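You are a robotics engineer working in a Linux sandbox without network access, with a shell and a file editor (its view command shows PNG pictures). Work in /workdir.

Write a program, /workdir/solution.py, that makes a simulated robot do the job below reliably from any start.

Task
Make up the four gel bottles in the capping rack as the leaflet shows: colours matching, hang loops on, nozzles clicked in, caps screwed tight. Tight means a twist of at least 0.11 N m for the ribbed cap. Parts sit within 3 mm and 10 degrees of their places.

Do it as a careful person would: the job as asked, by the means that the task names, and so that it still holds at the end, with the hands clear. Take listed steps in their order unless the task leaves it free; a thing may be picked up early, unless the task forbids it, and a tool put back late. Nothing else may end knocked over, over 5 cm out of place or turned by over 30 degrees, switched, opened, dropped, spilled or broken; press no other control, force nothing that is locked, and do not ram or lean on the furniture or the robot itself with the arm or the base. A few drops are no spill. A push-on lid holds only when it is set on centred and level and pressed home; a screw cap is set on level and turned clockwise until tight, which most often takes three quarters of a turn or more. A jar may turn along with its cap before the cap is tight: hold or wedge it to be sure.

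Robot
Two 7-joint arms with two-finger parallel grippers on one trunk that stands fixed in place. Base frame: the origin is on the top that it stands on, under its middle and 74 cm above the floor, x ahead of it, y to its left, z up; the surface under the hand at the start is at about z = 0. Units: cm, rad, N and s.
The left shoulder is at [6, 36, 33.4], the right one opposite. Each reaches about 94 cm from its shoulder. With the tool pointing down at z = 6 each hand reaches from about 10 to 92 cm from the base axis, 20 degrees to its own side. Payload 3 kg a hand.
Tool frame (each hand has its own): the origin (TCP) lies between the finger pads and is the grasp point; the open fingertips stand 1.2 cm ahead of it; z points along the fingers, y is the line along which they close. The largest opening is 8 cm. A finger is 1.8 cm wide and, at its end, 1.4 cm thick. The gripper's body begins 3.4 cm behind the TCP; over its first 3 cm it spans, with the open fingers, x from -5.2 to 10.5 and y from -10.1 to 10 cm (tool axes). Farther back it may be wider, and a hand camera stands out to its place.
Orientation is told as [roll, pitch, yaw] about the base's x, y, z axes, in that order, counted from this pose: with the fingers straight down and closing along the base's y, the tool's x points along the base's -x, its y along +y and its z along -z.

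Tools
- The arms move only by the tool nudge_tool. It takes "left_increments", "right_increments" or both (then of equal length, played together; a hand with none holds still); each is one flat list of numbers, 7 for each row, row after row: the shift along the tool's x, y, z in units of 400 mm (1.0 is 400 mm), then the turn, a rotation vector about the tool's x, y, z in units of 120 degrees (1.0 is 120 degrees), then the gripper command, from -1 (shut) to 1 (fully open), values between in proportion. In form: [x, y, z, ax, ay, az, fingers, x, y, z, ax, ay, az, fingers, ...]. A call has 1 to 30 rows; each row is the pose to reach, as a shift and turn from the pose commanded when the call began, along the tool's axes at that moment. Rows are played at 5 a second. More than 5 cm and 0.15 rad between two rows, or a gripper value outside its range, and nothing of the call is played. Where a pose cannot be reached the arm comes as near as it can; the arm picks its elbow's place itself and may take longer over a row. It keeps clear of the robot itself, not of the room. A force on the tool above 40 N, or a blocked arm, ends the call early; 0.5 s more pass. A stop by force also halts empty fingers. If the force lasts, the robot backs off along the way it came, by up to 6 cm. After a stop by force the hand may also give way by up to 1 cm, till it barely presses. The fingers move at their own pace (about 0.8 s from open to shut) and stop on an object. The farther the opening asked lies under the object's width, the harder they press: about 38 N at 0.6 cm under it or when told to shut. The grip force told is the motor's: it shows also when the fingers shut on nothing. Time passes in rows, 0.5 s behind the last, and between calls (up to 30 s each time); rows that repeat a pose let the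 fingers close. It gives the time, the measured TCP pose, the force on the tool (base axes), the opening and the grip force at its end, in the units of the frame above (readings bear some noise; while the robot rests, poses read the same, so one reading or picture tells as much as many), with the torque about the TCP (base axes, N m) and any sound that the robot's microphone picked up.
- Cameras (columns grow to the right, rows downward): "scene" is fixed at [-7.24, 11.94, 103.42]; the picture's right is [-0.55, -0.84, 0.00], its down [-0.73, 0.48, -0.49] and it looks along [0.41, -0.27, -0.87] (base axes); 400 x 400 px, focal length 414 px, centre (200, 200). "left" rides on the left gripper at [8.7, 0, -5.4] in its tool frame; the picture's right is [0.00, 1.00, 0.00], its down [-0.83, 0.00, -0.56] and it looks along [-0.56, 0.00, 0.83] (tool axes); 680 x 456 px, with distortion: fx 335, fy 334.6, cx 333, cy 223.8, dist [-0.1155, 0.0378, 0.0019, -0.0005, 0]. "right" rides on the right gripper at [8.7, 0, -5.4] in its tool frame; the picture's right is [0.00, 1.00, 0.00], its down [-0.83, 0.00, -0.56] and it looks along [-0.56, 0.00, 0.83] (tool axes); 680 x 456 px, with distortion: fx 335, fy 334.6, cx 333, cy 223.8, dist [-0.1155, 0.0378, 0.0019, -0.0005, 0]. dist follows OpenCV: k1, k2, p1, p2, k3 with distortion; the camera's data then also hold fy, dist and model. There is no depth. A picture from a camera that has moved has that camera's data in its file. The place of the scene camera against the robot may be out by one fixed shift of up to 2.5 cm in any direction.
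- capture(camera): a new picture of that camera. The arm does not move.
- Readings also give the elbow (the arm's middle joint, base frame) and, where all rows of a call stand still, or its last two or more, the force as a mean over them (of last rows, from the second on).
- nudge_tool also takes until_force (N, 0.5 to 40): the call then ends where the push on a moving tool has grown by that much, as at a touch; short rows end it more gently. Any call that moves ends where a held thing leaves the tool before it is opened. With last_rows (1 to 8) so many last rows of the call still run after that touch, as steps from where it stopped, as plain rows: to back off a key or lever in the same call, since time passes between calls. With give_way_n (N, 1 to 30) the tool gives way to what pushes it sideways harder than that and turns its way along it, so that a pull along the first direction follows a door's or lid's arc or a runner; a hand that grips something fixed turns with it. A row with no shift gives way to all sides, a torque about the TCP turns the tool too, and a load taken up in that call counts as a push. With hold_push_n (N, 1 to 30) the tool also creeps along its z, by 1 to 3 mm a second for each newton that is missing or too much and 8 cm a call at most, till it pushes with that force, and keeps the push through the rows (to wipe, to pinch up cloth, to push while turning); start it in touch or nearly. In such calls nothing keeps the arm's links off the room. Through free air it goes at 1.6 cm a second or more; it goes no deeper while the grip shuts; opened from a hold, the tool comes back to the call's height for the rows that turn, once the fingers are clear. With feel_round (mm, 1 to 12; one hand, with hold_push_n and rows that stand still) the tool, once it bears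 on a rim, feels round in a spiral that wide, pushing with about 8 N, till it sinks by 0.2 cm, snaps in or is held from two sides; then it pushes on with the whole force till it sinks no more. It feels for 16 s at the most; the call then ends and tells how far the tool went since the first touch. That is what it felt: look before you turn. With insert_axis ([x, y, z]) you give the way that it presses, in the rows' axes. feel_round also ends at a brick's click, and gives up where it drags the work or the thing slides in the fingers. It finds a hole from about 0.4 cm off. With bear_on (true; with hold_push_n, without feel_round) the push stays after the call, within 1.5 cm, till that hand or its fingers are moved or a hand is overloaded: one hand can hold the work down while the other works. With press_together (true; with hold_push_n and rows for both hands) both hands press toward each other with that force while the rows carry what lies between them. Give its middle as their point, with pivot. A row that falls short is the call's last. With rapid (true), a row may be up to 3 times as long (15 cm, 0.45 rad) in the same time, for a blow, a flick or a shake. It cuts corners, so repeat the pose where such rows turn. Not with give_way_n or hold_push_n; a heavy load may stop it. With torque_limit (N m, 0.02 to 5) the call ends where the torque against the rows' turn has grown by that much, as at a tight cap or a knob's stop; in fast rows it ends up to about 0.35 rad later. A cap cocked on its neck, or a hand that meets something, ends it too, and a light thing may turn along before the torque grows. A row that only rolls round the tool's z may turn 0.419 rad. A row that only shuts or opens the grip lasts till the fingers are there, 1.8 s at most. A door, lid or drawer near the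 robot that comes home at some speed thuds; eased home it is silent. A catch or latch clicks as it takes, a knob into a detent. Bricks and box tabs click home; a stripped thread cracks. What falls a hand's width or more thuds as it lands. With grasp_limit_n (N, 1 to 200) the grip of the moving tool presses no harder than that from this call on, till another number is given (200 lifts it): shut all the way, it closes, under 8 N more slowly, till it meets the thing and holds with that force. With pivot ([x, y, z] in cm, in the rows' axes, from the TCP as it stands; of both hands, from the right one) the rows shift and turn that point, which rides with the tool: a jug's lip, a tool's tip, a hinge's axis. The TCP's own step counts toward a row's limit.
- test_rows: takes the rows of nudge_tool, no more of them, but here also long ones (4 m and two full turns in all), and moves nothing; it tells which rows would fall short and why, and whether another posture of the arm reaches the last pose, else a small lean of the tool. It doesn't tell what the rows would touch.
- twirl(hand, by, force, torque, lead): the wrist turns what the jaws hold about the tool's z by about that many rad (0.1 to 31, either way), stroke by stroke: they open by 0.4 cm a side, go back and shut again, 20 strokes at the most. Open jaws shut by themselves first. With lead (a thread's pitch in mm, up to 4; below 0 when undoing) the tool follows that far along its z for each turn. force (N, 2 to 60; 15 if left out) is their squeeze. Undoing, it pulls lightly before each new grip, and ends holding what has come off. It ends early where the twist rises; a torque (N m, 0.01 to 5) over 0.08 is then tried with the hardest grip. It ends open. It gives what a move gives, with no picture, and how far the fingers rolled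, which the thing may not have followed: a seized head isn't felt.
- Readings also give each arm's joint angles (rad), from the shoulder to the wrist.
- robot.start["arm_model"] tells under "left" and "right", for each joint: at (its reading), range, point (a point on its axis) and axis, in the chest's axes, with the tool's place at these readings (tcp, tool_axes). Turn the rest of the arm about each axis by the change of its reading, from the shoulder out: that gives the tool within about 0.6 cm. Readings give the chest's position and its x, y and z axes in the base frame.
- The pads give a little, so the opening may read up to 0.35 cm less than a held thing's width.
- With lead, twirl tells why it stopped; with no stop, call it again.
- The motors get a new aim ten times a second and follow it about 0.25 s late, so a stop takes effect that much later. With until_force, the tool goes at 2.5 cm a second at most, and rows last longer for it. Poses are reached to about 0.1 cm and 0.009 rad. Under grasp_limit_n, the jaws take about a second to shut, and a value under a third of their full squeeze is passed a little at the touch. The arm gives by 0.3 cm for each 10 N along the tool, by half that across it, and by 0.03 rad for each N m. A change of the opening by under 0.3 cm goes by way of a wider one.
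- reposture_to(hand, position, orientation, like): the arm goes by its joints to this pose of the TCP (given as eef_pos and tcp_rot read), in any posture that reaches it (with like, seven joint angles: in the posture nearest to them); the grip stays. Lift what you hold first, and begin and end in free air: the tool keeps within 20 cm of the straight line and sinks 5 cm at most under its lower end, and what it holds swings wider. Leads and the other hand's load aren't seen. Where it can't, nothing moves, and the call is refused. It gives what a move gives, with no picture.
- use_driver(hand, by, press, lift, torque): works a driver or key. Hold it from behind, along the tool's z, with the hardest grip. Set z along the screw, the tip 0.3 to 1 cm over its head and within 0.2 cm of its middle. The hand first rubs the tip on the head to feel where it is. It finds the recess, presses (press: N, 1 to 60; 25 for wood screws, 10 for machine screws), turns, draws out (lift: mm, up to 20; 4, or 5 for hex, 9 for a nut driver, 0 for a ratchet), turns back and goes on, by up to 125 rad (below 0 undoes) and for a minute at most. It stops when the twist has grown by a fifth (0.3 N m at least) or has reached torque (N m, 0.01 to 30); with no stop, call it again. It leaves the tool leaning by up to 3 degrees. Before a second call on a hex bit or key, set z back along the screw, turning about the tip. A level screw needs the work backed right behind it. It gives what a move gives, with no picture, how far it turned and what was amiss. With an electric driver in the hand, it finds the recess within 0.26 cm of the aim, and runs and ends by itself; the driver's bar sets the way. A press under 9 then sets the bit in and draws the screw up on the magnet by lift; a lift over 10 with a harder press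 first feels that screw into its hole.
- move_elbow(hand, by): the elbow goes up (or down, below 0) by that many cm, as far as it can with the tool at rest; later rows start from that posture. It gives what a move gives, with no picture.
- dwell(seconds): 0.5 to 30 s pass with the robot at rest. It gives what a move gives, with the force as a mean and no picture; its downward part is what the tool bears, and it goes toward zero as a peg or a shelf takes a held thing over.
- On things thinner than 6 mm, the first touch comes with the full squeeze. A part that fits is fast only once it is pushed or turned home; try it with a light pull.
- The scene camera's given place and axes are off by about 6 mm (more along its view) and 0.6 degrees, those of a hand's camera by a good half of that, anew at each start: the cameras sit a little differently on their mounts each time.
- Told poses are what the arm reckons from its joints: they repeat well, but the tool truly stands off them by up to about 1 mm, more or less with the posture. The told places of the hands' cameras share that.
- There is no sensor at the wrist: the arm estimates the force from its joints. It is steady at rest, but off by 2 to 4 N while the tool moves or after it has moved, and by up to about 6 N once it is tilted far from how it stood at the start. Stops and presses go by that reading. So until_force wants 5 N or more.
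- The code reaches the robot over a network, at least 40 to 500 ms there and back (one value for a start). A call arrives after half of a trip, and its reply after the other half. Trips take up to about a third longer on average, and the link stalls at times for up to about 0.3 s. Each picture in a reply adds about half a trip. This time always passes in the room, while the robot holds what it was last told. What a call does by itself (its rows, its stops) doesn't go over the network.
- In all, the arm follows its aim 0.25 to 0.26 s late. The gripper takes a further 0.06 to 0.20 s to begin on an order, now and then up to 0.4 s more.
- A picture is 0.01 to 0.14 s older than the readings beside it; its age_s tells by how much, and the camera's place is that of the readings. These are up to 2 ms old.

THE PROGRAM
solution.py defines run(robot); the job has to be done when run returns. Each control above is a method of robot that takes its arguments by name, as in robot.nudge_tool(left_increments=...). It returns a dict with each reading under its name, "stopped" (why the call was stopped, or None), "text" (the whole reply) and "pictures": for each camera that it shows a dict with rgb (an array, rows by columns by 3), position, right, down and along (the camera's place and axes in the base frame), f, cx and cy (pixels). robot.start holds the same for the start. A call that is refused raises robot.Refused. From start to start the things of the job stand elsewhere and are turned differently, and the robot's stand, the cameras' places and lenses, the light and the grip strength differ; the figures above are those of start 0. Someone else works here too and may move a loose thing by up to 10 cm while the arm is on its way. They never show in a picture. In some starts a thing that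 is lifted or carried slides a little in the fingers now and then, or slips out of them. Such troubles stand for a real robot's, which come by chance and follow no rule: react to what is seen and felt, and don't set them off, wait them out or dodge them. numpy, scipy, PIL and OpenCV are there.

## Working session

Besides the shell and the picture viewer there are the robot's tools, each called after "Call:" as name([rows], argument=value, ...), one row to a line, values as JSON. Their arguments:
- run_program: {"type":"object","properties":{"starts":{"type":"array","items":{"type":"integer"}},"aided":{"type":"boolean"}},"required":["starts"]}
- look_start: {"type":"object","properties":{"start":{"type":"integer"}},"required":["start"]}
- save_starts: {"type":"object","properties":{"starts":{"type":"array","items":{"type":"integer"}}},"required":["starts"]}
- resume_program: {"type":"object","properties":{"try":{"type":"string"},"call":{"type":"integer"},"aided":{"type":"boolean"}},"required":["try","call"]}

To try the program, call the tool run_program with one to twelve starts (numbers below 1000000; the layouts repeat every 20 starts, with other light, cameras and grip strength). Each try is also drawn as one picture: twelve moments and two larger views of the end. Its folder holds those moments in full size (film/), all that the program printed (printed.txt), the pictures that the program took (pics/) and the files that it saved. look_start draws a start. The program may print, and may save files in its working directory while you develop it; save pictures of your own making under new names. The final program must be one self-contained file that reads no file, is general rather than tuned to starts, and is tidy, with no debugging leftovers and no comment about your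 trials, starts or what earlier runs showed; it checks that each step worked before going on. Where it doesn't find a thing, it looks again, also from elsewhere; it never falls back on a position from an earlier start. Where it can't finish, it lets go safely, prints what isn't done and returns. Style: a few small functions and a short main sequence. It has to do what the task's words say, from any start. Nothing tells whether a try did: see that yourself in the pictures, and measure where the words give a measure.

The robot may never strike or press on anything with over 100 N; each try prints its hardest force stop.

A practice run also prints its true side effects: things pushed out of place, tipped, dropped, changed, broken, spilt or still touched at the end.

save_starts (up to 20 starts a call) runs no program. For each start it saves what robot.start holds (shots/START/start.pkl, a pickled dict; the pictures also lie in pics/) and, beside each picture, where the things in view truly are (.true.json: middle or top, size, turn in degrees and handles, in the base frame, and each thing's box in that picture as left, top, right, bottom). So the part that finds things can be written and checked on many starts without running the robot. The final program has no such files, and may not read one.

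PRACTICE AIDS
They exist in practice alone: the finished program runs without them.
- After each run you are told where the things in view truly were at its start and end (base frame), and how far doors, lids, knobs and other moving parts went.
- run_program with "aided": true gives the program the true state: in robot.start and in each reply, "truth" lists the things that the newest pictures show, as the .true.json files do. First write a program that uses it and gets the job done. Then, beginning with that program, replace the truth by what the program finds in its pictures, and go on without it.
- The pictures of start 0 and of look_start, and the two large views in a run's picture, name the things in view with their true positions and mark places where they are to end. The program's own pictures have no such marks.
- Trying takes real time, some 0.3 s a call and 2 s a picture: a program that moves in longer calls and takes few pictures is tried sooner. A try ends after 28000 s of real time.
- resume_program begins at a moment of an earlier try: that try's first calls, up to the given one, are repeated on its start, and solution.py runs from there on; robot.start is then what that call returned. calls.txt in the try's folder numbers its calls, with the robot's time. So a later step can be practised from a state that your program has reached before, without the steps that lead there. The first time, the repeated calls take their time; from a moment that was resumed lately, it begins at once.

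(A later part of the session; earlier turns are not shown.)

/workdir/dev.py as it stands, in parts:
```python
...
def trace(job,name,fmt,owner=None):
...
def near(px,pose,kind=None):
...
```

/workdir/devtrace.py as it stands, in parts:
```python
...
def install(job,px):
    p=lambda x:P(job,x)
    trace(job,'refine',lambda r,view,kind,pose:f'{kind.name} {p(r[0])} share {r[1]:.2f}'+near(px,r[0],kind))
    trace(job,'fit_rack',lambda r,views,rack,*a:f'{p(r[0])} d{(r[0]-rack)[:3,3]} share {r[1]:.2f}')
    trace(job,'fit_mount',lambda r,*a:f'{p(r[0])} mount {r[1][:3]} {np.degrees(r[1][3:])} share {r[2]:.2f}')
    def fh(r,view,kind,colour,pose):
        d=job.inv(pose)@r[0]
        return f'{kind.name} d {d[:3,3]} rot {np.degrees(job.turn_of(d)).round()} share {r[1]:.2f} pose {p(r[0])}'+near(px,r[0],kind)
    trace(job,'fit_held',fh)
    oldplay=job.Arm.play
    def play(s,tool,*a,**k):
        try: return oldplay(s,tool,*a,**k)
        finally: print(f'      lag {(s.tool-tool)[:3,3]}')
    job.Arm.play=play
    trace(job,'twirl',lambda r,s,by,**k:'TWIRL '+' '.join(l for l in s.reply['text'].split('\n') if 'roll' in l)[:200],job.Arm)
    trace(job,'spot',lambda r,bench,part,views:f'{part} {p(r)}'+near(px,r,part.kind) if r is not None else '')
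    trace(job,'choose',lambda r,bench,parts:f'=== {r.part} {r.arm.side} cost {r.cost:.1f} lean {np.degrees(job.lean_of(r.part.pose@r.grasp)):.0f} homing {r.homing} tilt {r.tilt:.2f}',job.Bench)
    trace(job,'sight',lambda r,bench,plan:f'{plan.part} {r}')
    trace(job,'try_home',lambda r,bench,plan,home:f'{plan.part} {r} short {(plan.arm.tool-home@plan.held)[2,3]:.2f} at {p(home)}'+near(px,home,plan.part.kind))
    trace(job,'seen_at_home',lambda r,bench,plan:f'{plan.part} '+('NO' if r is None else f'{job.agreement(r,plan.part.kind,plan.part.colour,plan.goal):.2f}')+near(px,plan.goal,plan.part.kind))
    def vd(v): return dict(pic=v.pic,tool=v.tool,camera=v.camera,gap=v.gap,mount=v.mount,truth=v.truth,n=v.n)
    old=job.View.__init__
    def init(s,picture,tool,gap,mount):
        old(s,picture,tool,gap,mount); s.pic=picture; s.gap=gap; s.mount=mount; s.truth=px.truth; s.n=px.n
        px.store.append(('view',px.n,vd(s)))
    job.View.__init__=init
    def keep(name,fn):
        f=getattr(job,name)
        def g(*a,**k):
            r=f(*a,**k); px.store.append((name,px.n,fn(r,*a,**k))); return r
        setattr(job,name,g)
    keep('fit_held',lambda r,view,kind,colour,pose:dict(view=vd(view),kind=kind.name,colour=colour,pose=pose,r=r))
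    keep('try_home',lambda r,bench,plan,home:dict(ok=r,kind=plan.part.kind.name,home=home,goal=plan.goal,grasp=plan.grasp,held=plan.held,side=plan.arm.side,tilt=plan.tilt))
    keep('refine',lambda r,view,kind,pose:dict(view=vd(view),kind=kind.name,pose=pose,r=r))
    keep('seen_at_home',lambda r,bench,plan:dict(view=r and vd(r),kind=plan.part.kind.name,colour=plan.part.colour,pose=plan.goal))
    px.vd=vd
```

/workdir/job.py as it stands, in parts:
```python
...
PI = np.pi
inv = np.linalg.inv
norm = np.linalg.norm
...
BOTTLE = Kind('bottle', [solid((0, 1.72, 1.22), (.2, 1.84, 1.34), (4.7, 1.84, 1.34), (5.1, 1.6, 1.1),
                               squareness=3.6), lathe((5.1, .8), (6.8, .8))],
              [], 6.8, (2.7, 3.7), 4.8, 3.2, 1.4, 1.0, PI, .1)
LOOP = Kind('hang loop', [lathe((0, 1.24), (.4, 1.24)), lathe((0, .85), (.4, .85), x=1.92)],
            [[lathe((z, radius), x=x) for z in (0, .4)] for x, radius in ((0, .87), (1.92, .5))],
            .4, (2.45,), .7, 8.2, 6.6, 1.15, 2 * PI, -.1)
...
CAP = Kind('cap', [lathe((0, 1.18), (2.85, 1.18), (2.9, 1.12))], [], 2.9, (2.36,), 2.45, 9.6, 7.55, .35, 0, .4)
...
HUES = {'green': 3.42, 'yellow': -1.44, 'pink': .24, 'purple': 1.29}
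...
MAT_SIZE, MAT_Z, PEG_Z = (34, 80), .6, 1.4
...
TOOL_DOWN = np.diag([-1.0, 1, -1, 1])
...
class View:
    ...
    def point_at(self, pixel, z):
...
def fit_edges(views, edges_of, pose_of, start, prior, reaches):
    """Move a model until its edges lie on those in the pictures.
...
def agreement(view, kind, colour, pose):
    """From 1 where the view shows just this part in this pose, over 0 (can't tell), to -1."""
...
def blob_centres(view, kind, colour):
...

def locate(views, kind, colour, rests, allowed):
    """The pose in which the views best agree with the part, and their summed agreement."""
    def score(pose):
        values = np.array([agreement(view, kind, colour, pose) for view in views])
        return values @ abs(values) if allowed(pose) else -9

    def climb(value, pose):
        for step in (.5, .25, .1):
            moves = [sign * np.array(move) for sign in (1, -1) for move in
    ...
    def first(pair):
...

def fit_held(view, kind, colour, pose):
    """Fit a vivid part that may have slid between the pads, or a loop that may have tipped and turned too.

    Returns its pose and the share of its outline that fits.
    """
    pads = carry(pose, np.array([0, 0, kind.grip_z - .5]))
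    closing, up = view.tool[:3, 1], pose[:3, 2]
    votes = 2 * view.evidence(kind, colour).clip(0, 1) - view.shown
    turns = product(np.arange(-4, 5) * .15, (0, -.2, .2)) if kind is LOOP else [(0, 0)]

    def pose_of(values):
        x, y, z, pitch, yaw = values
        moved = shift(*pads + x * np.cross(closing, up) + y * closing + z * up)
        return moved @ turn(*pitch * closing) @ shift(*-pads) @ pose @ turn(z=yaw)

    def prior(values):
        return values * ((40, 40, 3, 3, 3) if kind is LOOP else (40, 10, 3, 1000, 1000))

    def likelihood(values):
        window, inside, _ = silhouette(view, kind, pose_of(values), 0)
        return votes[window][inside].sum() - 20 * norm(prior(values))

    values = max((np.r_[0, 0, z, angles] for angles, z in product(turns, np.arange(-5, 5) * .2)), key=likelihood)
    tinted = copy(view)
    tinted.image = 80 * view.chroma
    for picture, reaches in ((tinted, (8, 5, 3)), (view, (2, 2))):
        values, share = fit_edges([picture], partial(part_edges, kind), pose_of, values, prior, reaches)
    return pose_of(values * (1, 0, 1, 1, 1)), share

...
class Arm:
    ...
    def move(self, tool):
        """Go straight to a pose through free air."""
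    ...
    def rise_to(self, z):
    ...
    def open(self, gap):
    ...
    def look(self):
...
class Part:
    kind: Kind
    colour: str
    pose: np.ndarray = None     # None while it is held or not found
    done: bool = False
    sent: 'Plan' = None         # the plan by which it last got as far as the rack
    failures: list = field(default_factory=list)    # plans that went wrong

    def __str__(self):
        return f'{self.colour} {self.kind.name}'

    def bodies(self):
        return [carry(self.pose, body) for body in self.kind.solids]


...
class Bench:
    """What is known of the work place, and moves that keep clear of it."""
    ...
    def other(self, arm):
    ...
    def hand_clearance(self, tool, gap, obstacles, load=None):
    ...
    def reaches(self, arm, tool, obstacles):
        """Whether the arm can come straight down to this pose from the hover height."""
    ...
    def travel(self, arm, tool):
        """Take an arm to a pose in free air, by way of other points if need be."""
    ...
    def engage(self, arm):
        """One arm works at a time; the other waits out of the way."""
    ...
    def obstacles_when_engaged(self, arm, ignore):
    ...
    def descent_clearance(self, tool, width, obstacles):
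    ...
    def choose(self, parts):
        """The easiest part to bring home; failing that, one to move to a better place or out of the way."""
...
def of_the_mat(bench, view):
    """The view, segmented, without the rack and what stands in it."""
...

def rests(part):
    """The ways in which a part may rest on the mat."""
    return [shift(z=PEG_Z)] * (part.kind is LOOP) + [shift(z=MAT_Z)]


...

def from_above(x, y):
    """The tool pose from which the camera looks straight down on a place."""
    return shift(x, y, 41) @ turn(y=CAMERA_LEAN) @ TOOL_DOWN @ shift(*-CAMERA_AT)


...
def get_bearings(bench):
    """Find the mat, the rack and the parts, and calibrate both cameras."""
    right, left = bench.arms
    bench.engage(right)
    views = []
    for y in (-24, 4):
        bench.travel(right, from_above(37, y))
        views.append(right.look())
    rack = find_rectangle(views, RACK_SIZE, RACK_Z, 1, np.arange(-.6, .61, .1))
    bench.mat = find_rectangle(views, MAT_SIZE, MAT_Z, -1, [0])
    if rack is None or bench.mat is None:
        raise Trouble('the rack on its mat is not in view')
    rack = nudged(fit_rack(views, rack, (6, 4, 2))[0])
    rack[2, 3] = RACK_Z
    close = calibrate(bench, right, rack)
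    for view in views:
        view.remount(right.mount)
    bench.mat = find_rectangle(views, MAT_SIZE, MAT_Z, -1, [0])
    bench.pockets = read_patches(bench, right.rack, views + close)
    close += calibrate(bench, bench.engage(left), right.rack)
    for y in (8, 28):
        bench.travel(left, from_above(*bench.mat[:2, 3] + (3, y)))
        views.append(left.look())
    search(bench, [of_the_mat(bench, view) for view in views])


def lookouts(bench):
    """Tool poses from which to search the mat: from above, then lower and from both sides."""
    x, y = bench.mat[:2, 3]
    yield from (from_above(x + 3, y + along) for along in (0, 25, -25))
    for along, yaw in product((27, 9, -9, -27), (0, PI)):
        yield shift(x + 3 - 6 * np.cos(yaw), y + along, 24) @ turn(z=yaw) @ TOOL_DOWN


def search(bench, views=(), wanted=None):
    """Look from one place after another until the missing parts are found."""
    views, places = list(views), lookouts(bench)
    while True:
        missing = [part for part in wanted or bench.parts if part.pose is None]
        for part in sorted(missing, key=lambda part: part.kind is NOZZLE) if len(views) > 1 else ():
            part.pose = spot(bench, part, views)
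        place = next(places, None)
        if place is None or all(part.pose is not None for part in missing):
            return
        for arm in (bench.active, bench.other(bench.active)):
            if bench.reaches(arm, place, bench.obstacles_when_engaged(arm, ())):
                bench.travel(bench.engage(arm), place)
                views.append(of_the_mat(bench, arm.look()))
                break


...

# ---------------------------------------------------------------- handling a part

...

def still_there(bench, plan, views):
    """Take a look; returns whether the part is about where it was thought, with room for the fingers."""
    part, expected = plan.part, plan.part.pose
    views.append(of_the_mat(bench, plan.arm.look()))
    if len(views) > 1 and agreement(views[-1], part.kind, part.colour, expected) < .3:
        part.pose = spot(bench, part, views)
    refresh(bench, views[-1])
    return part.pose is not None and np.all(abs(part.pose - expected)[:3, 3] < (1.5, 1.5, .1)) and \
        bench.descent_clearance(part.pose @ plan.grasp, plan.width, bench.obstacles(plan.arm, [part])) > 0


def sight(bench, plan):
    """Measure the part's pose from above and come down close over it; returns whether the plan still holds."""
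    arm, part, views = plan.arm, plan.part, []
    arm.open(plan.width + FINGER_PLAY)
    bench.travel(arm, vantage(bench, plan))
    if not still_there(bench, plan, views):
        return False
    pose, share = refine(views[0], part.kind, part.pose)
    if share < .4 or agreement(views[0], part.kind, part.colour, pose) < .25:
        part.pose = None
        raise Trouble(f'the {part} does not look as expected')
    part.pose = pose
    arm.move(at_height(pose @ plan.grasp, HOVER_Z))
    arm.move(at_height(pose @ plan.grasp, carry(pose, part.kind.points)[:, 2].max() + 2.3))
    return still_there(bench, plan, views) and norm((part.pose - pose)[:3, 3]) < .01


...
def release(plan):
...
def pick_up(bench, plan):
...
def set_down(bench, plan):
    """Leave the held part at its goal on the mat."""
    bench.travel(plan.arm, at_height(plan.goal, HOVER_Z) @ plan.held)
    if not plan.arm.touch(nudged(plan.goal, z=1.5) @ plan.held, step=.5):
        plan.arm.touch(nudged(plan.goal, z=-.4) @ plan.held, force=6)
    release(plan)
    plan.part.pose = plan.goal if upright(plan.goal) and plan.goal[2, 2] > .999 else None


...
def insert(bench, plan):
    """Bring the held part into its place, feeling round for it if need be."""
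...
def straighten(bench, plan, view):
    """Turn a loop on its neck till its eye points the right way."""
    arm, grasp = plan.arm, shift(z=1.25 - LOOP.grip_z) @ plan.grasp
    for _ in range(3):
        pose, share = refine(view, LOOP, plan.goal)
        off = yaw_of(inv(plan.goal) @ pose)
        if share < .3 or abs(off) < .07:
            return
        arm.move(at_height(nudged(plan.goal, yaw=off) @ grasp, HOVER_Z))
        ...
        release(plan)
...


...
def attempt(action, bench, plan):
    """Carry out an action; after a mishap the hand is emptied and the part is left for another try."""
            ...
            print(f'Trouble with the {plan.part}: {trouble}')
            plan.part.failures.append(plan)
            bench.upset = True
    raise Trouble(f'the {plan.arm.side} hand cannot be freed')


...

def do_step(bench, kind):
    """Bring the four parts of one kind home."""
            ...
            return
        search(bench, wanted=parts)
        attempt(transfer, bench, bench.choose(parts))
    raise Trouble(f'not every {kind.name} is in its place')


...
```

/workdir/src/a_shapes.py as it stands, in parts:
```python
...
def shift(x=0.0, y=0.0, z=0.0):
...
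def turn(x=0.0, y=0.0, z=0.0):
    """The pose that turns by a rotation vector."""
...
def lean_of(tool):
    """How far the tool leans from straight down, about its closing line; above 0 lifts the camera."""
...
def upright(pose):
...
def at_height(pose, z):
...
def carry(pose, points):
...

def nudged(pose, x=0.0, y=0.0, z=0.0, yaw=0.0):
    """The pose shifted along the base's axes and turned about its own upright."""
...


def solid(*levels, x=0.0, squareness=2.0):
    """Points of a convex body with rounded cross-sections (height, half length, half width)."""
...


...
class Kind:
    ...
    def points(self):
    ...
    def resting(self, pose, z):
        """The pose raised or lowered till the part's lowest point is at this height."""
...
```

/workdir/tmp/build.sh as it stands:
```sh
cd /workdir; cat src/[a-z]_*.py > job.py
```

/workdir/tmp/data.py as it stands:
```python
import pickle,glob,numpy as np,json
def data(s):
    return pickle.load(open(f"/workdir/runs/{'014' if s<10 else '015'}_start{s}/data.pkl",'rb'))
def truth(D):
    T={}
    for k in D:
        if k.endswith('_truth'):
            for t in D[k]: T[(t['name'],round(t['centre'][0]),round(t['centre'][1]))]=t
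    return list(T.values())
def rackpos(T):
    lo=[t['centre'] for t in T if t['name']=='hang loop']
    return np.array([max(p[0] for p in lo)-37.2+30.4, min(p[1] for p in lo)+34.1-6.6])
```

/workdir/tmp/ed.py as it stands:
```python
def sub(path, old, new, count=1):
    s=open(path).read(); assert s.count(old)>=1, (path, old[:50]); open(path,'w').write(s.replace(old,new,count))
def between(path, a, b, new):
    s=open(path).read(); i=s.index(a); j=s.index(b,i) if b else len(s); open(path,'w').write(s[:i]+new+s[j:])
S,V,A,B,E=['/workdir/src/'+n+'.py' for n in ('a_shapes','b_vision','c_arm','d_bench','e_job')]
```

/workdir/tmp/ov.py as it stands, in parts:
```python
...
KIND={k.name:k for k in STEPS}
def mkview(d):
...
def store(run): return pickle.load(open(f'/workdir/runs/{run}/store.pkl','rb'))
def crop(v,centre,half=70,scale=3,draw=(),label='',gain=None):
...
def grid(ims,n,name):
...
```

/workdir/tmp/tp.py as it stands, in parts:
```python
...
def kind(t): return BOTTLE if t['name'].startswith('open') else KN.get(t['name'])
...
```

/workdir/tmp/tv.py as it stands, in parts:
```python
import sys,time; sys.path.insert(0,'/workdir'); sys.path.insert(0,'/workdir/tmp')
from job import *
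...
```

```bash
cd /workdir/tmp; python3 - <<'EOF'
from ed import *
between(V,"def locate(","def fit_held(",'''def support(views, kind, colour, pose):
    """The views' summed agreement with a pose; clear views count most."""
    values = np.array([agreement(view, kind, colour, pose) for view in views])
    return values @ abs(values)


def turns(kind, pose):
    """The turn about the upright after which a part in this pose looks the same; 0 if it always does."""
    return kind.repeat if abs(pose[2, 2]) > .5 else 2 * PI


def locate(views, kind, colour, rest, allowed):
    """The best support that the views give to a part that rests in this way, and its pose there."""
    def rated(pose):
        return support(views, kind, colour, pose) if allowed(pose) else -9, pose

    def climb(value, pose):
        for step in (.5, .25, .1):
            moves = np.diag([step, step, step * .7])[:3 if turns(kind, rest) else 2]
            for _ in range(5):
                better = best(rated(nudged(pose, x, y, 0, yaw, kind.middle)) for x, y, yaw in np.vstack([moves, -moves]))
                if better[0] <= value:
                    break
                value, pose = better
        return value, pose

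    starts = []
    for view in views:
        for pixel in blob_centres(view, kind, colour):
            centre = view.point_at(pixel, carry(rest, kind.middle)[2])
            poses = [turn(z=yaw) @ rest for yaw in np.arange(0, turns(kind, rest) or .1, PI / 4)]
            poses = [shift(*centre - carry(pose, kind.middle)) @ pose for pose in poses]
            starts.append(best((agreement(view, kind, colour, pose), pose) for pose in poses if allowed(pose)))
    starts = sorted((rated(pose) for value, pose in starts if value > -.1), key=lambda start: start[0])
    return best(climb(*start) for start in starts[-4:])


def refine(views, kind, pose):
    """Fit the outline of a part that rests on something level; returns its pose and the share that fits."""
    def pose_of(values):
        return nudged(pose, values[0], values[1], 0, values[2])

    values, share = fit_edges(views, partial(part_edges, kind), pose_of, np.zeros(3),
                              lambda values: values * (1, 1, 1 if turns(kind, pose) else 1000), (8, 5, 3, 2.5))
    return pose_of(values), share


def hollowness(views, pose):
    """Above 0 if the views show a cap's opening at what this pose takes for its top, below 0 if at its foot."""
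    return 0


''')
between(S,"def nudged(","def solid(",'''def nudged(pose, x=0.0, y=0.0, z=0.0, yaw=0.0, about=(0, 0, 0)):
    """The pose shifted along the base's axes and turned about the upright through one of its points."""
    point = carry(pose, np.array(about))
    return shift(*point + (x, y, z)) @ turn(z=yaw) @ shift(*-point) @ pose


def best(rated):
    """Of (value, ...) tuples, the one with the highest value."""
    return max(rated, key=lambda entry: entry[0], default=(-9, None))


''')
sub(B,"    sent: 'Plan' = None ","    unsure: bool = False        # it may have fallen over since it was last examined\n    sent: 'Plan' = None ")
between(E,"def rests(","def from_above(",'''def rests(bench, kind):
    """The ways in which a part may rest on the mat; after a mishap it may lie on its side."""
    sides = {BOTTLE: [turn(x=PI / 2), turn(y=PI / 2)], LOOP: []}.get(kind, [turn(y=PI / 2)]) if bench.upset else []
    return [shift(z=PEG_Z)] * (kind is LOOP) + [kind.resting(way, MAT_Z) for way in [np.eye(4)] + sides]


def sightings(bench, part, views, near=None):
    """For each way of resting, the support and pose of the part's best match apart from the other parts."""
    taken = np.array([body.mean(0)[:2] for other in bench.parts if other is not part and other.pose is not None
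                      for body in other.bodies()]).reshape(-1, 2)

    def allowed(pose):
        place = carry(pose, part.kind.middle)[:2]
        return np.all(abs(place - bench.mat[:2, 3]) < np.add(MAT_SIZE, 3) / 2) and \\
            np.all(norm(taken - place, axis=1) > 1.4) and (near is None or norm(place - near[:2]) < 2.5)

    return [locate(views, part.kind, part.colour, rest, allowed) for rest in rests(bench, part.kind)]


def update(bench, views):
    """Bring the places of the loose parts up to date with these views, the best match first."""
    for colour in HUES:
        doubtful = []
        for part in bench.parts:
            if part.colour == colour and not part.done:
                here = -1 if part.pose is None else support(views, part.kind, colour, part.pose)
                part.pose = None if here < -.1 else part.pose
                doubtful += [part] * int(here < .1)
        while doubtful:
            value, pose, part = best((*best(sightings(bench, part, views)), part) for part in doubtful)
            if value < .25:
                break
            if part.pose is None or value > .5 or norm((pose - part.pose)[:3, 3]) < 3:
                part.pose, part.unsure = pose, bench.upset
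            doubtful.remove(part)


''')
between(E,"def search(","# ---------------------------------------------------------------- handling",'''def look_from(bench, tool):
    """A view of the mat from this pose, taken by either arm, or None."""
    for arm in (bench.active, bench.other(bench.active)):
        obstacles = bench.obstacles_when_engaged(arm, ())
        if bench.reaches(arm, tool, obstacles) and bench.hand_clearance(tool, arm.gap, obstacles) > .8:
            with suppress(Trouble):
                bench.travel(bench.engage(arm), tool)
                return of_the_mat(bench, arm.look())
    return None


def search(bench, parts, views=()):
    """Look from one place after another until these parts are found."""
    views = list(views)
    for tool in lookouts(bench):
        if all(part.pose is not None for part in parts):
            return
        if view := look_from(bench, tool):
            views.append(view)
            update(bench, views)


def examine(bench, part):
    """Look at a part closely from several sides to tell how it rests."""
    views = []
    for side in (0, PI / 2, PI, -PI / 2):
        place, axis = carry(part.pose, part.kind.middle), part.pose[:3, 2]
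        yaw = side + (0 if abs(axis[2]) > .5 else np.arctan2(axis[1], axis[0]))
        tool = shift(*place[:2], carry(part.pose, part.kind.points)[:, 2].max() + 5) @ turn(z=yaw) @ TOOL_DOWN
        if view := look_from(bench, tool) or look_from(bench, nudged(tool, z=7)):
            views.append(view)
            fits = [refine(views, part.kind, pose) for value, pose in sightings(bench, part, views, place) if value > 0]
            _, part.pose = best((share + support(views, part.kind, part.colour, pose) / len(views), pose)
                                for pose, share in fits)
            if part.pose is None:
                return
    if part.kind is CAP and hollowness(views, part.pose) > 0:
        part.pose = part.pose @ shift(z=CAP.height) @ turn(y=PI)
    part.unsure = False


''')
sub(E,"    search(bench, [of_the_mat(bench, view) for view in views])\n","""    views = [of_the_mat(bench, view) for view in views]
    update(bench, views)
    search(bench, bench.parts, views)
""")
between(E,"def still_there(","def sight(",'''def still_there(bench, plan, views):
    """Take a look; returns whether the part is about where it was thought, with room for the fingers."""
    part, expected = plan.part, plan.part.pose
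    views.append(of_the_mat(bench, plan.arm.look()))
    update(bench, views[-1:])
    return part.pose is not None and not part.unsure and np.all(abs(part.pose - expected)[:3, 3] < (1.5, 1.5, .1)) and \\
        bench.descent_clearance(part.pose @ plan.grasp, plan.width, bench.obstacles(plan.arm, [part])) > 0


''')
sub(E,"refine(views[0], part.kind, part.pose)","refine(views, part.kind, part.pose)")
sub(E,"refine(view, LOOP, plan.goal)","refine([view], LOOP, plan.goal)")
sub(E,"""            plan.part.failures.append(plan)
            bench.upset = True
""","""            plan.part.failures.append(plan)
            bench.upset = plan.part.unsure = True
""")
sub(E,"""        search(bench, wanted=parts)
        attempt(transfer, bench, bench.choose(parts))
""","""        find(bench, parts)
        attempt(transfer, bench, bench.choose(parts))
""")
sub(E,"def do_step(",'''def find(bench, parts):
    """Make sure of where and how these parts rest."""
    for _ in range(3):
        search(bench, parts)
        unsure = [part for part in parts if part.unsure and part.pose is not None]
        for part in unsure:
            examine(bench, part)
        if all(part.pose is not None for part in unsure):
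            return


def do_step(''')
between(E,"def lookouts(","def look_from(",'''def lookouts(bench):
    """Tool poses from which to search the mat: over the hand, from above, then lower and from both sides."""
    x, y = bench.mat[:2, 3]
    yield from_above(*bench.active.tool[:2, 3])
    yield from (from_above(x + 3, y + along) for along in (0, 25, -25))
    for along, yaw in product((27, 9, -9, -27), (0, PI)):
        yield shift(x + 3 - 6 * np.cos(yaw), y + along, 24) @ turn(z=yaw) @ TOOL_DOWN


''')
sub(E,"plan.goal if upright(plan.goal) and plan.goal[2, 2] > .999 else None","plan.goal if plan.goal[2, 2] > .999 else None")
EOF
cd ..; sh tmp/build.sh
python3 - <<'EOF'
import sys; sys.path.insert(0,'/workdir/tmp')
from ed import *
T='/workdir/devtrace.py'
sub(T,"trace(job,'refine',lambda r,view,kind,pose:f'{kind.name} {p(r[0])} share {r[1]:.2f}'+near(px,r[0],kind))","trace(job,'refine',lambda r,views,kind,pose:f'{kind.name} {p(r[0])} share {r[1]:.2f}'+near(px,r[0],kind))")
sub(T,"    trace(job,'spot',lambda r,bench,part,views:f'{part} {p(r)}'+near(px,r,part.kind) if r is not None else '')\n","""    oldup=job.update
    def update(bench,views):
        was=[q.pose for q in bench.parts]; t=time.process_time(); oldup(bench,views)
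        for q,w in zip(bench.parts,was):
            if q.pose is not w: print(f'update ({time.process_time()-t:.1f}s): {q} {p(q.pose)}'+near(px,q.pose,q.kind))
    job.update=update
    oldex=job.examine
    def examine(bench,part):
        k=len(px.store); t=time.process_time(); oldex(bench,part)
        print(f'examine ({time.process_time()-t:.1f}s): {part} {p(part.pose)}'+('' if part.pose is None else f' axis {part.pose[:3,2]}')+near(px,part.pose,part.kind))
        px.store.append(('examine',px.n,dict(kind=part.kind.name,colour=part.colour,pose=part.pose,mat=bench.mat,views=[d for a,_,d in px.store[k:] if a=='view'],hint=getattr(part,'hint',None))))
    job.examine=examine
""")
sub(T,"keep('refine',lambda r,view,kind,pose:dict(view=vd(view),","keep('refine',lambda r,views,kind,pose:dict(view=vd(views[0]),")
EOF
cat > dropx.py <<'EOF'
"""Experiment: lay parts on their side and let the job's code stand them up again."""
import numpy as np
def install(job,px,log):
    from job import shift,turn,nudged,TOOL_DOWN,PI,norm,Trouble
    rng=np.random.default_rng(int(abs(px.start['left_eef_pos'][0])*1000))
    def state(part,at):
        px.capture(camera='scene')
        ts=[t for t in px.truth if 'centre' in t and part.kind.name.split()[-1] in t['name'] and 'rack' not in t['name']]
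        t=min(ts,key=lambda t:norm(np.array(t['centre'][:2])-at[:2])); return t['centre'],t['tilt']
    def lay(b,part):
        old=b.grasps
        b.grasps=lambda p:[(c,g,w) for c,g,w in old(p) if abs(job.lean_of(g)+.3)<.01]
        plan=b.plan(part,False); del b.grasps
        if not plan: return False
        arm=b.engage(plan.arm)
        if not job.sight(b,plan): arm.rise_to(12); return False
        job.pick_up(b,plan); ob=b.obstacles(arm)
        for _ in range(30):
            tool=shift(*plan.goal[:2,3],4.5+2*(part.kind is job.BOTTLE))@turn(z=rng.uniform(0,2*PI))@turn(y=1.05)@TOOL_DOWN
            if b.reaches(arm,tool,ob) and b.descent_clearance(tool,4,ob)>.5: break
        b.travel(arm,job.at_height(tool,15)); arm.move(tool); part.hint=(tool@job.inv(plan.held))[:3,2]
        job.release(plan); b.upset=True; return True
    def run(robot):
        b=job.Bench(robot); job.get_bearings(b)
        order=[p for p in b.parts if p.kind is job.CAP][:3]+[p for p in b.parts if p.kind is job.NOZZLE][:2]+[p for p in b.parts if p.kind is job.BOTTLE][:1]
        for part in order:
            try:
                if part.pose is None or not lay(b,part): continue
                out=f'{part}: laid {state(part,b.active.tool[:3,3])}'
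                for k in range(4):
                    job.find(b,[part])
                    if part.pose is None: out+=' LOST'; break
                    out+=f' seen zz {part.pose[2,2]:.0f}'
                    if job.upright(part.pose): break
                    job.attempt(job.transfer,b,b.choose([part])); part.hint=None
                    out+=f' -> {state(part,b.active.tool[:3,3])}'
                job.print(out)
            except Trouble as e:
                job.print('trouble',part,e); b.active.open(4); b.active.rise_to(14)
    job.run=run
EOF
cd tmp; python3 -c "import ov"; cat tv.py | head -40
```

```text
import sys,time; sys.path.insert(0,'/workdir'); sys.path.insert(0,'/workdir/tmp')
from job import *
from data import *
CAM=np.eye(4); CAM[:3,:3]=Rotation.from_matrix(np.c_[[0,1,0],[-.8296,0,-.5584],[-.5584,0,.8296]]).as_matrix(); CAM[:3,3]=8.7,0,-5.4
def V(p,m=np.zeros(6),gap=8):
    v=View(p,np.eye(4),gap,m); v.tool=v.told@inv(CAM); return v
if __name__=='__main__':
  out={}
  for s in range(20):
    D=data(s); T=truth(D); rk=rackpos(T); t0=time.time()
    v=V(D['right_s1'])
    rack=find_rectangle([v],RACK_SIZE,RACK_Z,1,np.arange(-.6,.61,.1))
    rack,sh=fit_rack([v],rack,(6,4,2))
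    mat=find_rectangle([v,V(D['right_s0'])],MAT_SIZE,MAT_Z,-1,[0])
    print(s,'rack',(rack[:2,3]-rk).round(2),round(sh,2),'mat',(mat[:2,3]-rk-[5.5,0]).round(2),end=' ')
    o={}
    for h in ('right','left'):
        vs=[V(D[f'{h}_c{i}']) for i in range(4)]+[V(D[f'{h}_s1']),V(D[f'{h}_s0'])]
        r,m,sh=fit_mount(vs,shift(*rack[:2,3],RACK_Z)); o[h]=(r,m)
        sc=[(fit_rack([x],r,(3,2))[0]-r)[:3,3] for x in vs[:4]]
        print('|',(r[:2,3]-rk).round(2),m[:3].round(2),round(sh,2),np.abs(sc).max(0).round(2),end=' ')
    print(round(time.time()-t0,1)); out[s]=o
  pickle.dump(out,open('/workdir/tmp/cal.pkl','wb'))
```

Call:
run_program(starts=[0,7,16], aided=true)

```text
start 0: the program ran to its end; ended at 457 s after 276 calls; force stops 0; side effects: none; picture: runs/026_start0/film.png
truly, at the start (base frame, cm): open mint bottle middle [40.9, 8.4, 4.0], turned -59.0 degrees; hang loop middle [30.7, -34.1, 1.6], turned 0.0 degrees; open lemon bottle middle [20.0, 22.3, 4.0], turned 7.0 degrees; hang loop middle [37.2, -34.1, 1.6], turned 0.0 degrees; open rose bottle middle [36.4, 30.1, 4.0], turned 171.0 degrees; hang loop middle [36.2, -27.1, 1.6], turned 0.0 degrees; open lavender bottle middle [38.3, 25.1, 4.0], turned 96.0 degrees; hang loop middle [29.7, -27.1, 1.6], turned 0.0 degrees; dropper nozzle middle [40.8, -12.0, 1.6], turned -146.0 degrees; ribbed cap middle [21.3, -29.1, 2.1], turned 98.0 degrees; dropper nozzle middle [46.1, 19.4, 1.6], turned -102.0 degrees; ribbed cap middle [44.8, 1.2, 2.1], turned -178.0 degrees; dropper nozzle middle [19.2, -17.3, 1.6], turned -85.0 degrees; ribbed cap middle [26.9, -40.0, 2.1], turned 45.0 degrees; dropper nozzle middle [45.8, 4.8, 1.6], turned 60.0 degrees; ribbed cap middle [47.2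, -3.2, 2.1], turned 69.0 degrees
truly, at the end (base frame, cm): open mint bottle middle [39.0, 11.5, 4.0], turned -58.0 degrees; hang loop middle [30.7, -34.1, 1.6], turned 0.0 degrees; open lemon bottle middle [20.0, 22.3, 4.0], turned 7.0 degrees; hang loop middle [37.2, -34.1, 1.6], turned 0.0 degrees; open rose bottle middle [36.4, 30.1, 4.0], turned 171.0 degrees; hang loop middle [36.2, -27.1, 1.6], turned 0.0 degrees; open lavender bottle middle [48.1, -27.5, 4.0], turned -2.0 degrees; hang loop middle [29.7, -27.1, 1.6], turned 0.0 degrees; dropper nozzle middle [47.0, -7.8, 1.6], turned -145.0 degrees; ribbed cap middle [21.3, -29.1, 2.1], turned 98.0 degrees; dropper nozzle middle [46.2, 18.2, 1.3], turned 67.0 degrees; ribbed cap middle [48.5, -17.9, 1.8], turned -65.0 degrees; dropper nozzle middle [19.2, -17.3, 1.6], turned -85.0 degrees; ribbed cap middle [29.9, 18.3, 1.8], turned -161.0 degrees; ribbed cap middle [47.2, -3.2, 2.1], turned 69.0 degrees; black work mat middle [35.9, -6.6, 1.0], turned -90.0 degrees
yellow cap: laid ([48.5, -17.9, 1.8], 89) seen zz 0 -> ([47.2, -3.2, 2.1], 0) seen zz 0 -> ([47.2, -3.2, 2.1], 0) seen zz 0 -> ([47.2, -3.2, 2.1], 0) seen zz 0 -> ([47.2, -3.2, 2.1], 0)
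trouble pink cap no part of this step can be reached
yellow nozzle: laid ([46.2, 18.2, 1.3], 90) seen zz 0 -> ([45.8, 4.8, 1.6], 0) seen zz 0 -> ([45.8, 4.8, 1.6], 0) seen zz 0 -> ([45.8, 4.8, 1.6], 0) seen zz 0 -> ([45.8, 4.8, 1.6], 0)
green bottle: laid ([38.8, 10.7, 2.4], 90) seen zz 0 -> ([39.0, 11.5, 4.0], 0) seen zz 1

start 7: the program ran to its end; ended at 537 s after 301 calls; force stops 0; side effects: none; picture: runs/026_start7/film.png
truly, at the start (base frame, cm): open mint bottle middle [45.1, 4.0, 4.0], turned 110.0 degrees; hang loop middle [30.7, -24.1, 1.6], turned 0.0 degrees; open lemon bottle middle [34.4, 40.1, 4.0], turned -27.0 degrees; hang loop middle [37.2, -24.1, 1.6], turned 0.0 degrees; open rose bottle middle [19.3, 8.6, 4.0], turned 139.0 degrees; hang loop middle [36.2, -17.1, 1.6], turned 0.0 degrees; open lavender bottle middle [21.7, 22.2, 4.0], turned -139.0 degrees; hang loop middle [29.7, -17.1, 1.6], turned 0.0 degrees; dropper nozzle middle [37.4, 7.6, 1.6], turned -79.0 degrees; ribbed cap middle [50.9, 4.0, 2.1], turned 64.0 degrees; dropper nozzle middle [28.5, 31.7, 1.6], turned 156.0 degrees; ribbed cap middle [50.0, -5.8, 2.1], turned 131.0 degrees; dropper nozzle middle [45.1, 9.1, 1.6], turned -127.0 degrees; ribbed cap middle [33.8, -33.6, 2.1], turned -142.0 degrees; ribbed cap middle [43.5, 16.0, 2.1], turned -60.0 degrees; bottling leaflet middle [64.6, 5.0, 13.3], turned -90.0 degrees
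truly, at the end (base frame, cm): open mint bottle middle [48.0, -11.4, 4.0], turned -86.0 degrees; hang loop middle [30.7, -24.1, 1.6], turned 0.0 degrees; open lemon bottle middle [34.4, 40.1, 4.0], turned -27.0 degrees; hang loop middle [37.2, -24.1, 1.6], turned 0.0 degrees; open rose bottle middle [19.3, 8.6, 4.0], turned 139.0 degrees; hang loop middle [36.2, -17.1, 1.6], turned 0.0 degrees; open lavender bottle middle [21.7, 22.2, 4.0], turned -139.0 degrees; hang loop middle [29.7, -17.1, 1.6], turned 0.0 degrees; dropper nozzle middle [37.4, 7.6, 1.6], turned -79.0 degrees; ribbed cap middle [50.9, 4.0, 2.1], turned 64.0 degrees; dropper nozzle middle [45.0, -0.4, 1.3], turned -177.0 degrees; ribbed cap middle [40.9, -5.5, 1.8], turned -141.0 degrees; dropper nozzle middle [45.1, 9.1, 1.6], turned -127.0 degrees; ribbed cap middle [39.2, 24.4, 2.1], turned -105.0 degrees; dropper nozzle middle [20.5, 16.1, 1.6], turned 130.0 degrees; ribbed cap middle [43.5, 16.0, 2.1], turned -60.0 degrees
yellow cap: laid ([40.9, -5.5, 1.8], 89) seen zz 0 -> ([40.9, -5.5, 1.8], 89) seen zz 0 -> ([40.9, -5.5, 1.8], 89) seen zz 0 -> ([40.9, -5.5, 1.8], 89) seen zz 0 -> ([40.9, -5.5, 1.8], 89)
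pink cap: laid ([48.8, 24.4, 1.8], 89) seen zz 0 -> ([39.2, 24.4, 2.1], 0) seen zz 1
yellow nozzle: laid ([45.0, -0.4, 1.3], 90) seen zz 0 -> ([45.0, -0.4, 1.3], 90) seen zz 0 -> ([45.0, -0.4, 1.3], 90) seen zz 0 -> ([45.0, -0.4, 1.3], 90) seen zz 0 -> ([45.0, -0.4, 1.3], 90)
green bottle: laid ([48.6, -10.8, 2.4], 90) seen zz 0 -> ([48.0, -11.4, 4.0], 0) seen zz 1

start 16: the program ran to its end; ended at 437 s after 234 calls; force stops 2, the hardest at 48 N; side effects: none; picture: runs/026_start16/film.png
truly, at the start (base frame, cm): open mint bottle middle [29.9, 15.3, 4.0], turned -35.0 degrees; open lemon bottle middle [41.7, 25.1, 4.0], turned 106.0 degrees; hang loop middle [37.2, -34.1, 1.6], turned 0.0 degrees; open rose bottle middle [46.3, 16.3, 4.0], turned 105.0 degrees; hang loop middle [36.2, -27.1, 1.6], turned 0.0 degrees; open lavender bottle middle [23.3, 25.2, 4.0], turned 15.0 degrees; ribbed cap middle [48.8, -10.5, 2.1], turned 73.0 degrees; dropper nozzle middle [43.6, -3.3, 1.6], turned 127.0 degrees; ribbed cap middle [23.6, 5.7, 2.1], turned -89.0 degrees; dropper nozzle middle [42.5, -19.9, 1.6], turned 177.0 degrees; ribbed cap middle [24.7, -40.4, 2.1], turned 48.0 degrees; dropper nozzle middle [41.5, -11.7, 1.6], turned 64.0 degrees; ribbed cap middle [47.9, -4.1, 2.1], turned -80.0 degrees; bottling leaflet middle [63.9, -6.6, 13.3], turned -90.0 degrees; black work mat middle [35.9, -6.6, 1.0], turned -90.0 degrees; capping rack middle [30.4, -6.6, 1.9], turned -90.0 degrees
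truly, at the end (base frame, cm): open mint bottle middle [38.8, 12.5, 4.0], turned -19.0 degrees; hang loop middle [30.7, -34.1, 1.6], turned 0.0 degrees; open lemon bottle middle [41.7, 25.1, 4.0], turned 106.0 degrees; hang loop middle [37.2, -34.1, 1.6], turned 0.0 degrees; open rose bottle middle [46.3, 16.3, 4.0], turned 105.0 degrees; hang loop middle [36.2, -27.1, 1.6], turned 0.0 degrees; open lavender bottle middle [23.3, 25.2, 4.0], turned 15.0 degrees; hang loop middle [29.7, -27.1, 1.6], turned 0.0 degrees; dropper nozzle middle [44.0, 9.4, 1.3], turned 53.0 degrees; ribbed cap middle [41.8, 6.3, 1.8], turned -12.0 degrees; dropper nozzle middle [45.1, -11.7, 1.3], turned 15.0 degrees; ribbed cap middle [48.6, 3.1, 1.8], turned -19.0 degrees; dropper nozzle middle [42.5, -19.9, 1.6], turned 177.0 degrees; ribbed cap middle [24.7, -40.4, 2.1], turned 46.0 degrees; dropper nozzle middle [41.5, -11.7, 1.6], turned 64.0 degrees; ribbed cap middle [47.6, -4.2, 2.1], turned -76.0 degrees
green cap: laid ([41.8, 6.3, 1.8], 89) seen zz 0 -> ([41.8, 6.3, 1.8], 89) seen zz 0 -> ([41.8, 6.3, 1.8], 89) seen zz 0 -> ([41.8, 6.3, 1.8], 89) seen zz 0 -> ([41.8, 6.3, 1.8], 89)
trouble yellow cap stopped in row 1 (left hand): the force on the tool passed its limit at 48 N (the readings are from after the stop); the commanded pose is now the measured one
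trouble pink cap the left arm has no clear way to [48.   2.5 15. ]
trouble green nozzle stopped in row 5 (right hand): the force on the tool passed its limit at 40 N (the readings are from after the stop); the commanded pose is now the measured one
yellow nozzle: laid ([45.1, -11.7, 1.3], 90) seen zz 0 -> ([45.1, -11.7, 1.3], 90) seen zz 0 -> ([45.1, -11.7, 1.3], 90) seen zz 0 -> ([45.1, -11.7, 1.3], 90) seen zz 0 -> ([45.1, -11.7, 1.3], 90)
Trouble with the green bottle: stopped (left hand): the held thing left the tool; the commanded pose is now the measured one
green bottle: laid ([42.6, 0.1, 2.4], 90) seen zz 0 -> ([38.8, 12.5, 4.0], 0) seen zz 1
```

```bash
cd /workdir; python3 tmp/lg.py 026_start7 "=== yellow cap" 16 14 | cut -c1-150; echo; python3 tmp/lg.py 026_start16 "trouble yellow cap" 8 1 | cut -c1-150;  python3 tmp/lg.py 026_start16 "trouble green nozzle" 4 1 | cut -c1-150
```

```text
#114 l [23.61 5.67 5.74] r[-0.00 -0.30 -2.61] F[1.0 1.6 -0.4] gap 3.46 lag [-0.01 0. -0.06]
sight : yellow cap True
#116 l [23.61 5.65 3.18] r[-0.00 -0.30 -2.61] F[0.7 1.2 0.5] gap 3.46 lag [-0.01 -0.02 0.01]
#117 l [23.61 5.65 3.17] r[-0.00 -0.30 -2.62] F[0.7 0.8 1.4] gap 2.33 lag [-0.01 -0.02 -0. ]
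#118 l [23.63 5.69 14.57] r[-0.00 -0.30 -2.62] F[2.0 1.8 -1.5] gap 2.33 lag [ 0.01 0.02 -0. ]
#119 repost l [47.99 2.47 14.99] r[0.01 1.05 -1.87] F[1.8 0.5 -1.4] gap 2.33
#120 l [48.12 2.52 5.28] r[0.02 1.01 -1.87] F[-4.6 9.7 24.9] gap 2.33 lag [0.12 0.02 0.78]
#121 l [48.17 2.49 5.34] r[0.02 0.99 -1.87] F[-0.1 3.0 5.6] gap 2.33 STOP the force on the tool passed its
trouble yellow cap stopped in row 1 (left hand): the force on the tool passed its limit at 48 N (the readings are from after the stop); the commanded 
#122 l [48.21 2.54 5.34] r[0.02 0.98 -1.88] F[2.1 0.0 -0.3] gap 4.03 lag [0.04 0.05 0. ]
#143 r [21.5 15.75 2.64] r[-0.00 -0.30 0.26] F[-0.5 1.2 -0.9] gap 1.36 lag [ 0.02 0.03 -0.03]
#144 r [21.46 15.64 14.0] r[-0.00 -0.30 0.26] F[-0.4 0.2 -1.7] gap 1.36 lag [-0.02 -0.08 -0.04]
#145 repost r [48.06 2.5 15.01] r[-0.00 1.05 -1.18] F[0.3 0.4 0.2] gap 1.36
#146 r [47.91 2.65 4.81] r[0.04 1.03 -1.14] F[-1.3 -0.5 0.5] gap 1.36 STOP the force on the tool passed its
trouble green nozzle stopped in row 5 (right hand): the force on the tool passed its limit at 40 N (the readings are from after the stop); the command
#147 r [47.93 2.65 4.83] r[0.05 1.03 -1.13] F[-1.5 -0.2 -0.1] gap 3.96 lag [0.02 0. 0.02]Traceback (most recent call last):
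  File "/workdir/tmp/lg.py", line 16, in <module>
    i=[i for i,l in enumerate(L) if re.search(pat,l)][k]
      ~~~~~~~~~~~~~~~~~~~~~~~~~~~~~~~~~~~~~~~~~~~~~~~^^^
IndexError: list index out of range
```

```bash
cd /workdir; grep -n "choose\|examine\|update\|sight\|Trouble\|trouble" runs/026_start7/log.txt | sed -n 17,40p | cut -c1-190
```

```text
51:update (0.1s): green nozzle [52.45  4.63  0.6 ] yaw 0.0 zz 1.000 | true [45.1, 9.1, 1.6] yaw -127.0 tilt 0
58:sight (0.4s): yellow cap True
75:update (0.1s): green nozzle [37.34  7.56  0.6 ] yaw 0.0 zz 1.000 | true [37.4, 7.6, 1.6] yaw -79.0 tilt 0
76:update (0.1s): yellow cap [39.77 -4.46  1.78] yaw -45.0 zz 0.000 | true [40.9, -5.5, 1.8] yaw -141.0 tilt 89
93:examine (1.2s): yellow cap [41.84 -6.54  1.78] yaw 133.5 zz 0.000 axis [-0.69  0.73  0.  ] | true [40.9, -5.5, 1.8] yaw -141.0 tilt 89
94:choose (0.1s): === green bottle right cost 0.0 lean 0 homing False tilt 0.00
105:sight (0.6s): green bottle True
122:choose (0.1s): === green bottle right cost 0.0 lean 0 homing False tilt 0.00
131:sight (0.5s): green bottle True
148:choose (0.1s): === green bottle right cost 0.0 lean 0 homing False tilt 0.00
157:sight (0.5s): green bottle True
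174:choose (0.1s): === green bottle right cost 0.0 lean 0 homing False tilt 0.00
183:sight (0.6s): green bottle True
211:sight (0.4s): pink cap True
231:update (0.1s): pink cap [50.12 23.85  1.78] yaw 159.1 zz 0.000 | true [48.8, 24.4, 1.8] yaw -113.0 tilt 89
248:examine (1.2s): pink cap [50.21 23.8   1.78] yaw 158.2 zz 0.000 axis [-0.93  0.37  0.  ] | true [48.8, 24.4, 1.8] yaw -113.0 tilt 89
249:choose (0.6s): === pink cap right cost 6.0 lean -17 homing False tilt 0.00
260:sight (0.7s): pink cap True
279:update (0.1s): pink cap [39.18 24.42  0.6 ] yaw 0.0 zz 1.000 | true [39.2, 24.4, 2.1] yaw -105.0 tilt 0
298:examine (1.4s): pink cap [39.18 24.43  0.6 ] yaw -0.0 zz 1.000 axis [0. 0. 1.] | true [39.2, 24.4, 2.1] yaw -105.0 tilt 0
304:sight (0.2s): green nozzle False
317:sight (0.5s): yellow nozzle True
334:update (0.1s): yellow nozzle [44.93 -1.46  1.35] yaw 90.0 zz 0.000 | true [45.0, -0.4, 1.3] yaw -177.0 tilt 90
352:examine (1.4s): yellow nozzle [45.1  -1.39  1.35] yaw 96.2 zz 0.000 axis [-0.11  0.99  0.  ] | true [45.0, -0.4, 1.3] yaw -177.0 tilt 90
```

```bash
cd /workdir/tmp; cat > ove.py <<'EOF'
from ov import *
import glob
ims=[]
for run in sorted(glob.glob('/workdir/runs/'+sys.argv[1]+'*')):
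  run=run.split('/')[-1]
  for name,n,d in store(run):
    if name=='examine' and sys.argv[2] in d['kind'] and d['pose'] is not None:
        k=KIND[d['kind']]; row=[]
        for vd in d['views']:
            v=mkview(vd); mid=carry(d['pose'],k.middle)
            row.append(crop(v,mid,60,2,[(carry(d['pose'],np.array([[0,0,k.height]])),(0,0,255))],f'{run[-2:]} {n} h{0 if d["hint"] is None else d["hint"]@d["pose"][:3,2]:.1f}'))
        ims+=row+[np.zeros_like(row[0])]*(4-len(row))
grid(ims[:28],4,'a.png')
EOF
python3 ove.py 026 cap
```

```text
(no output)
```

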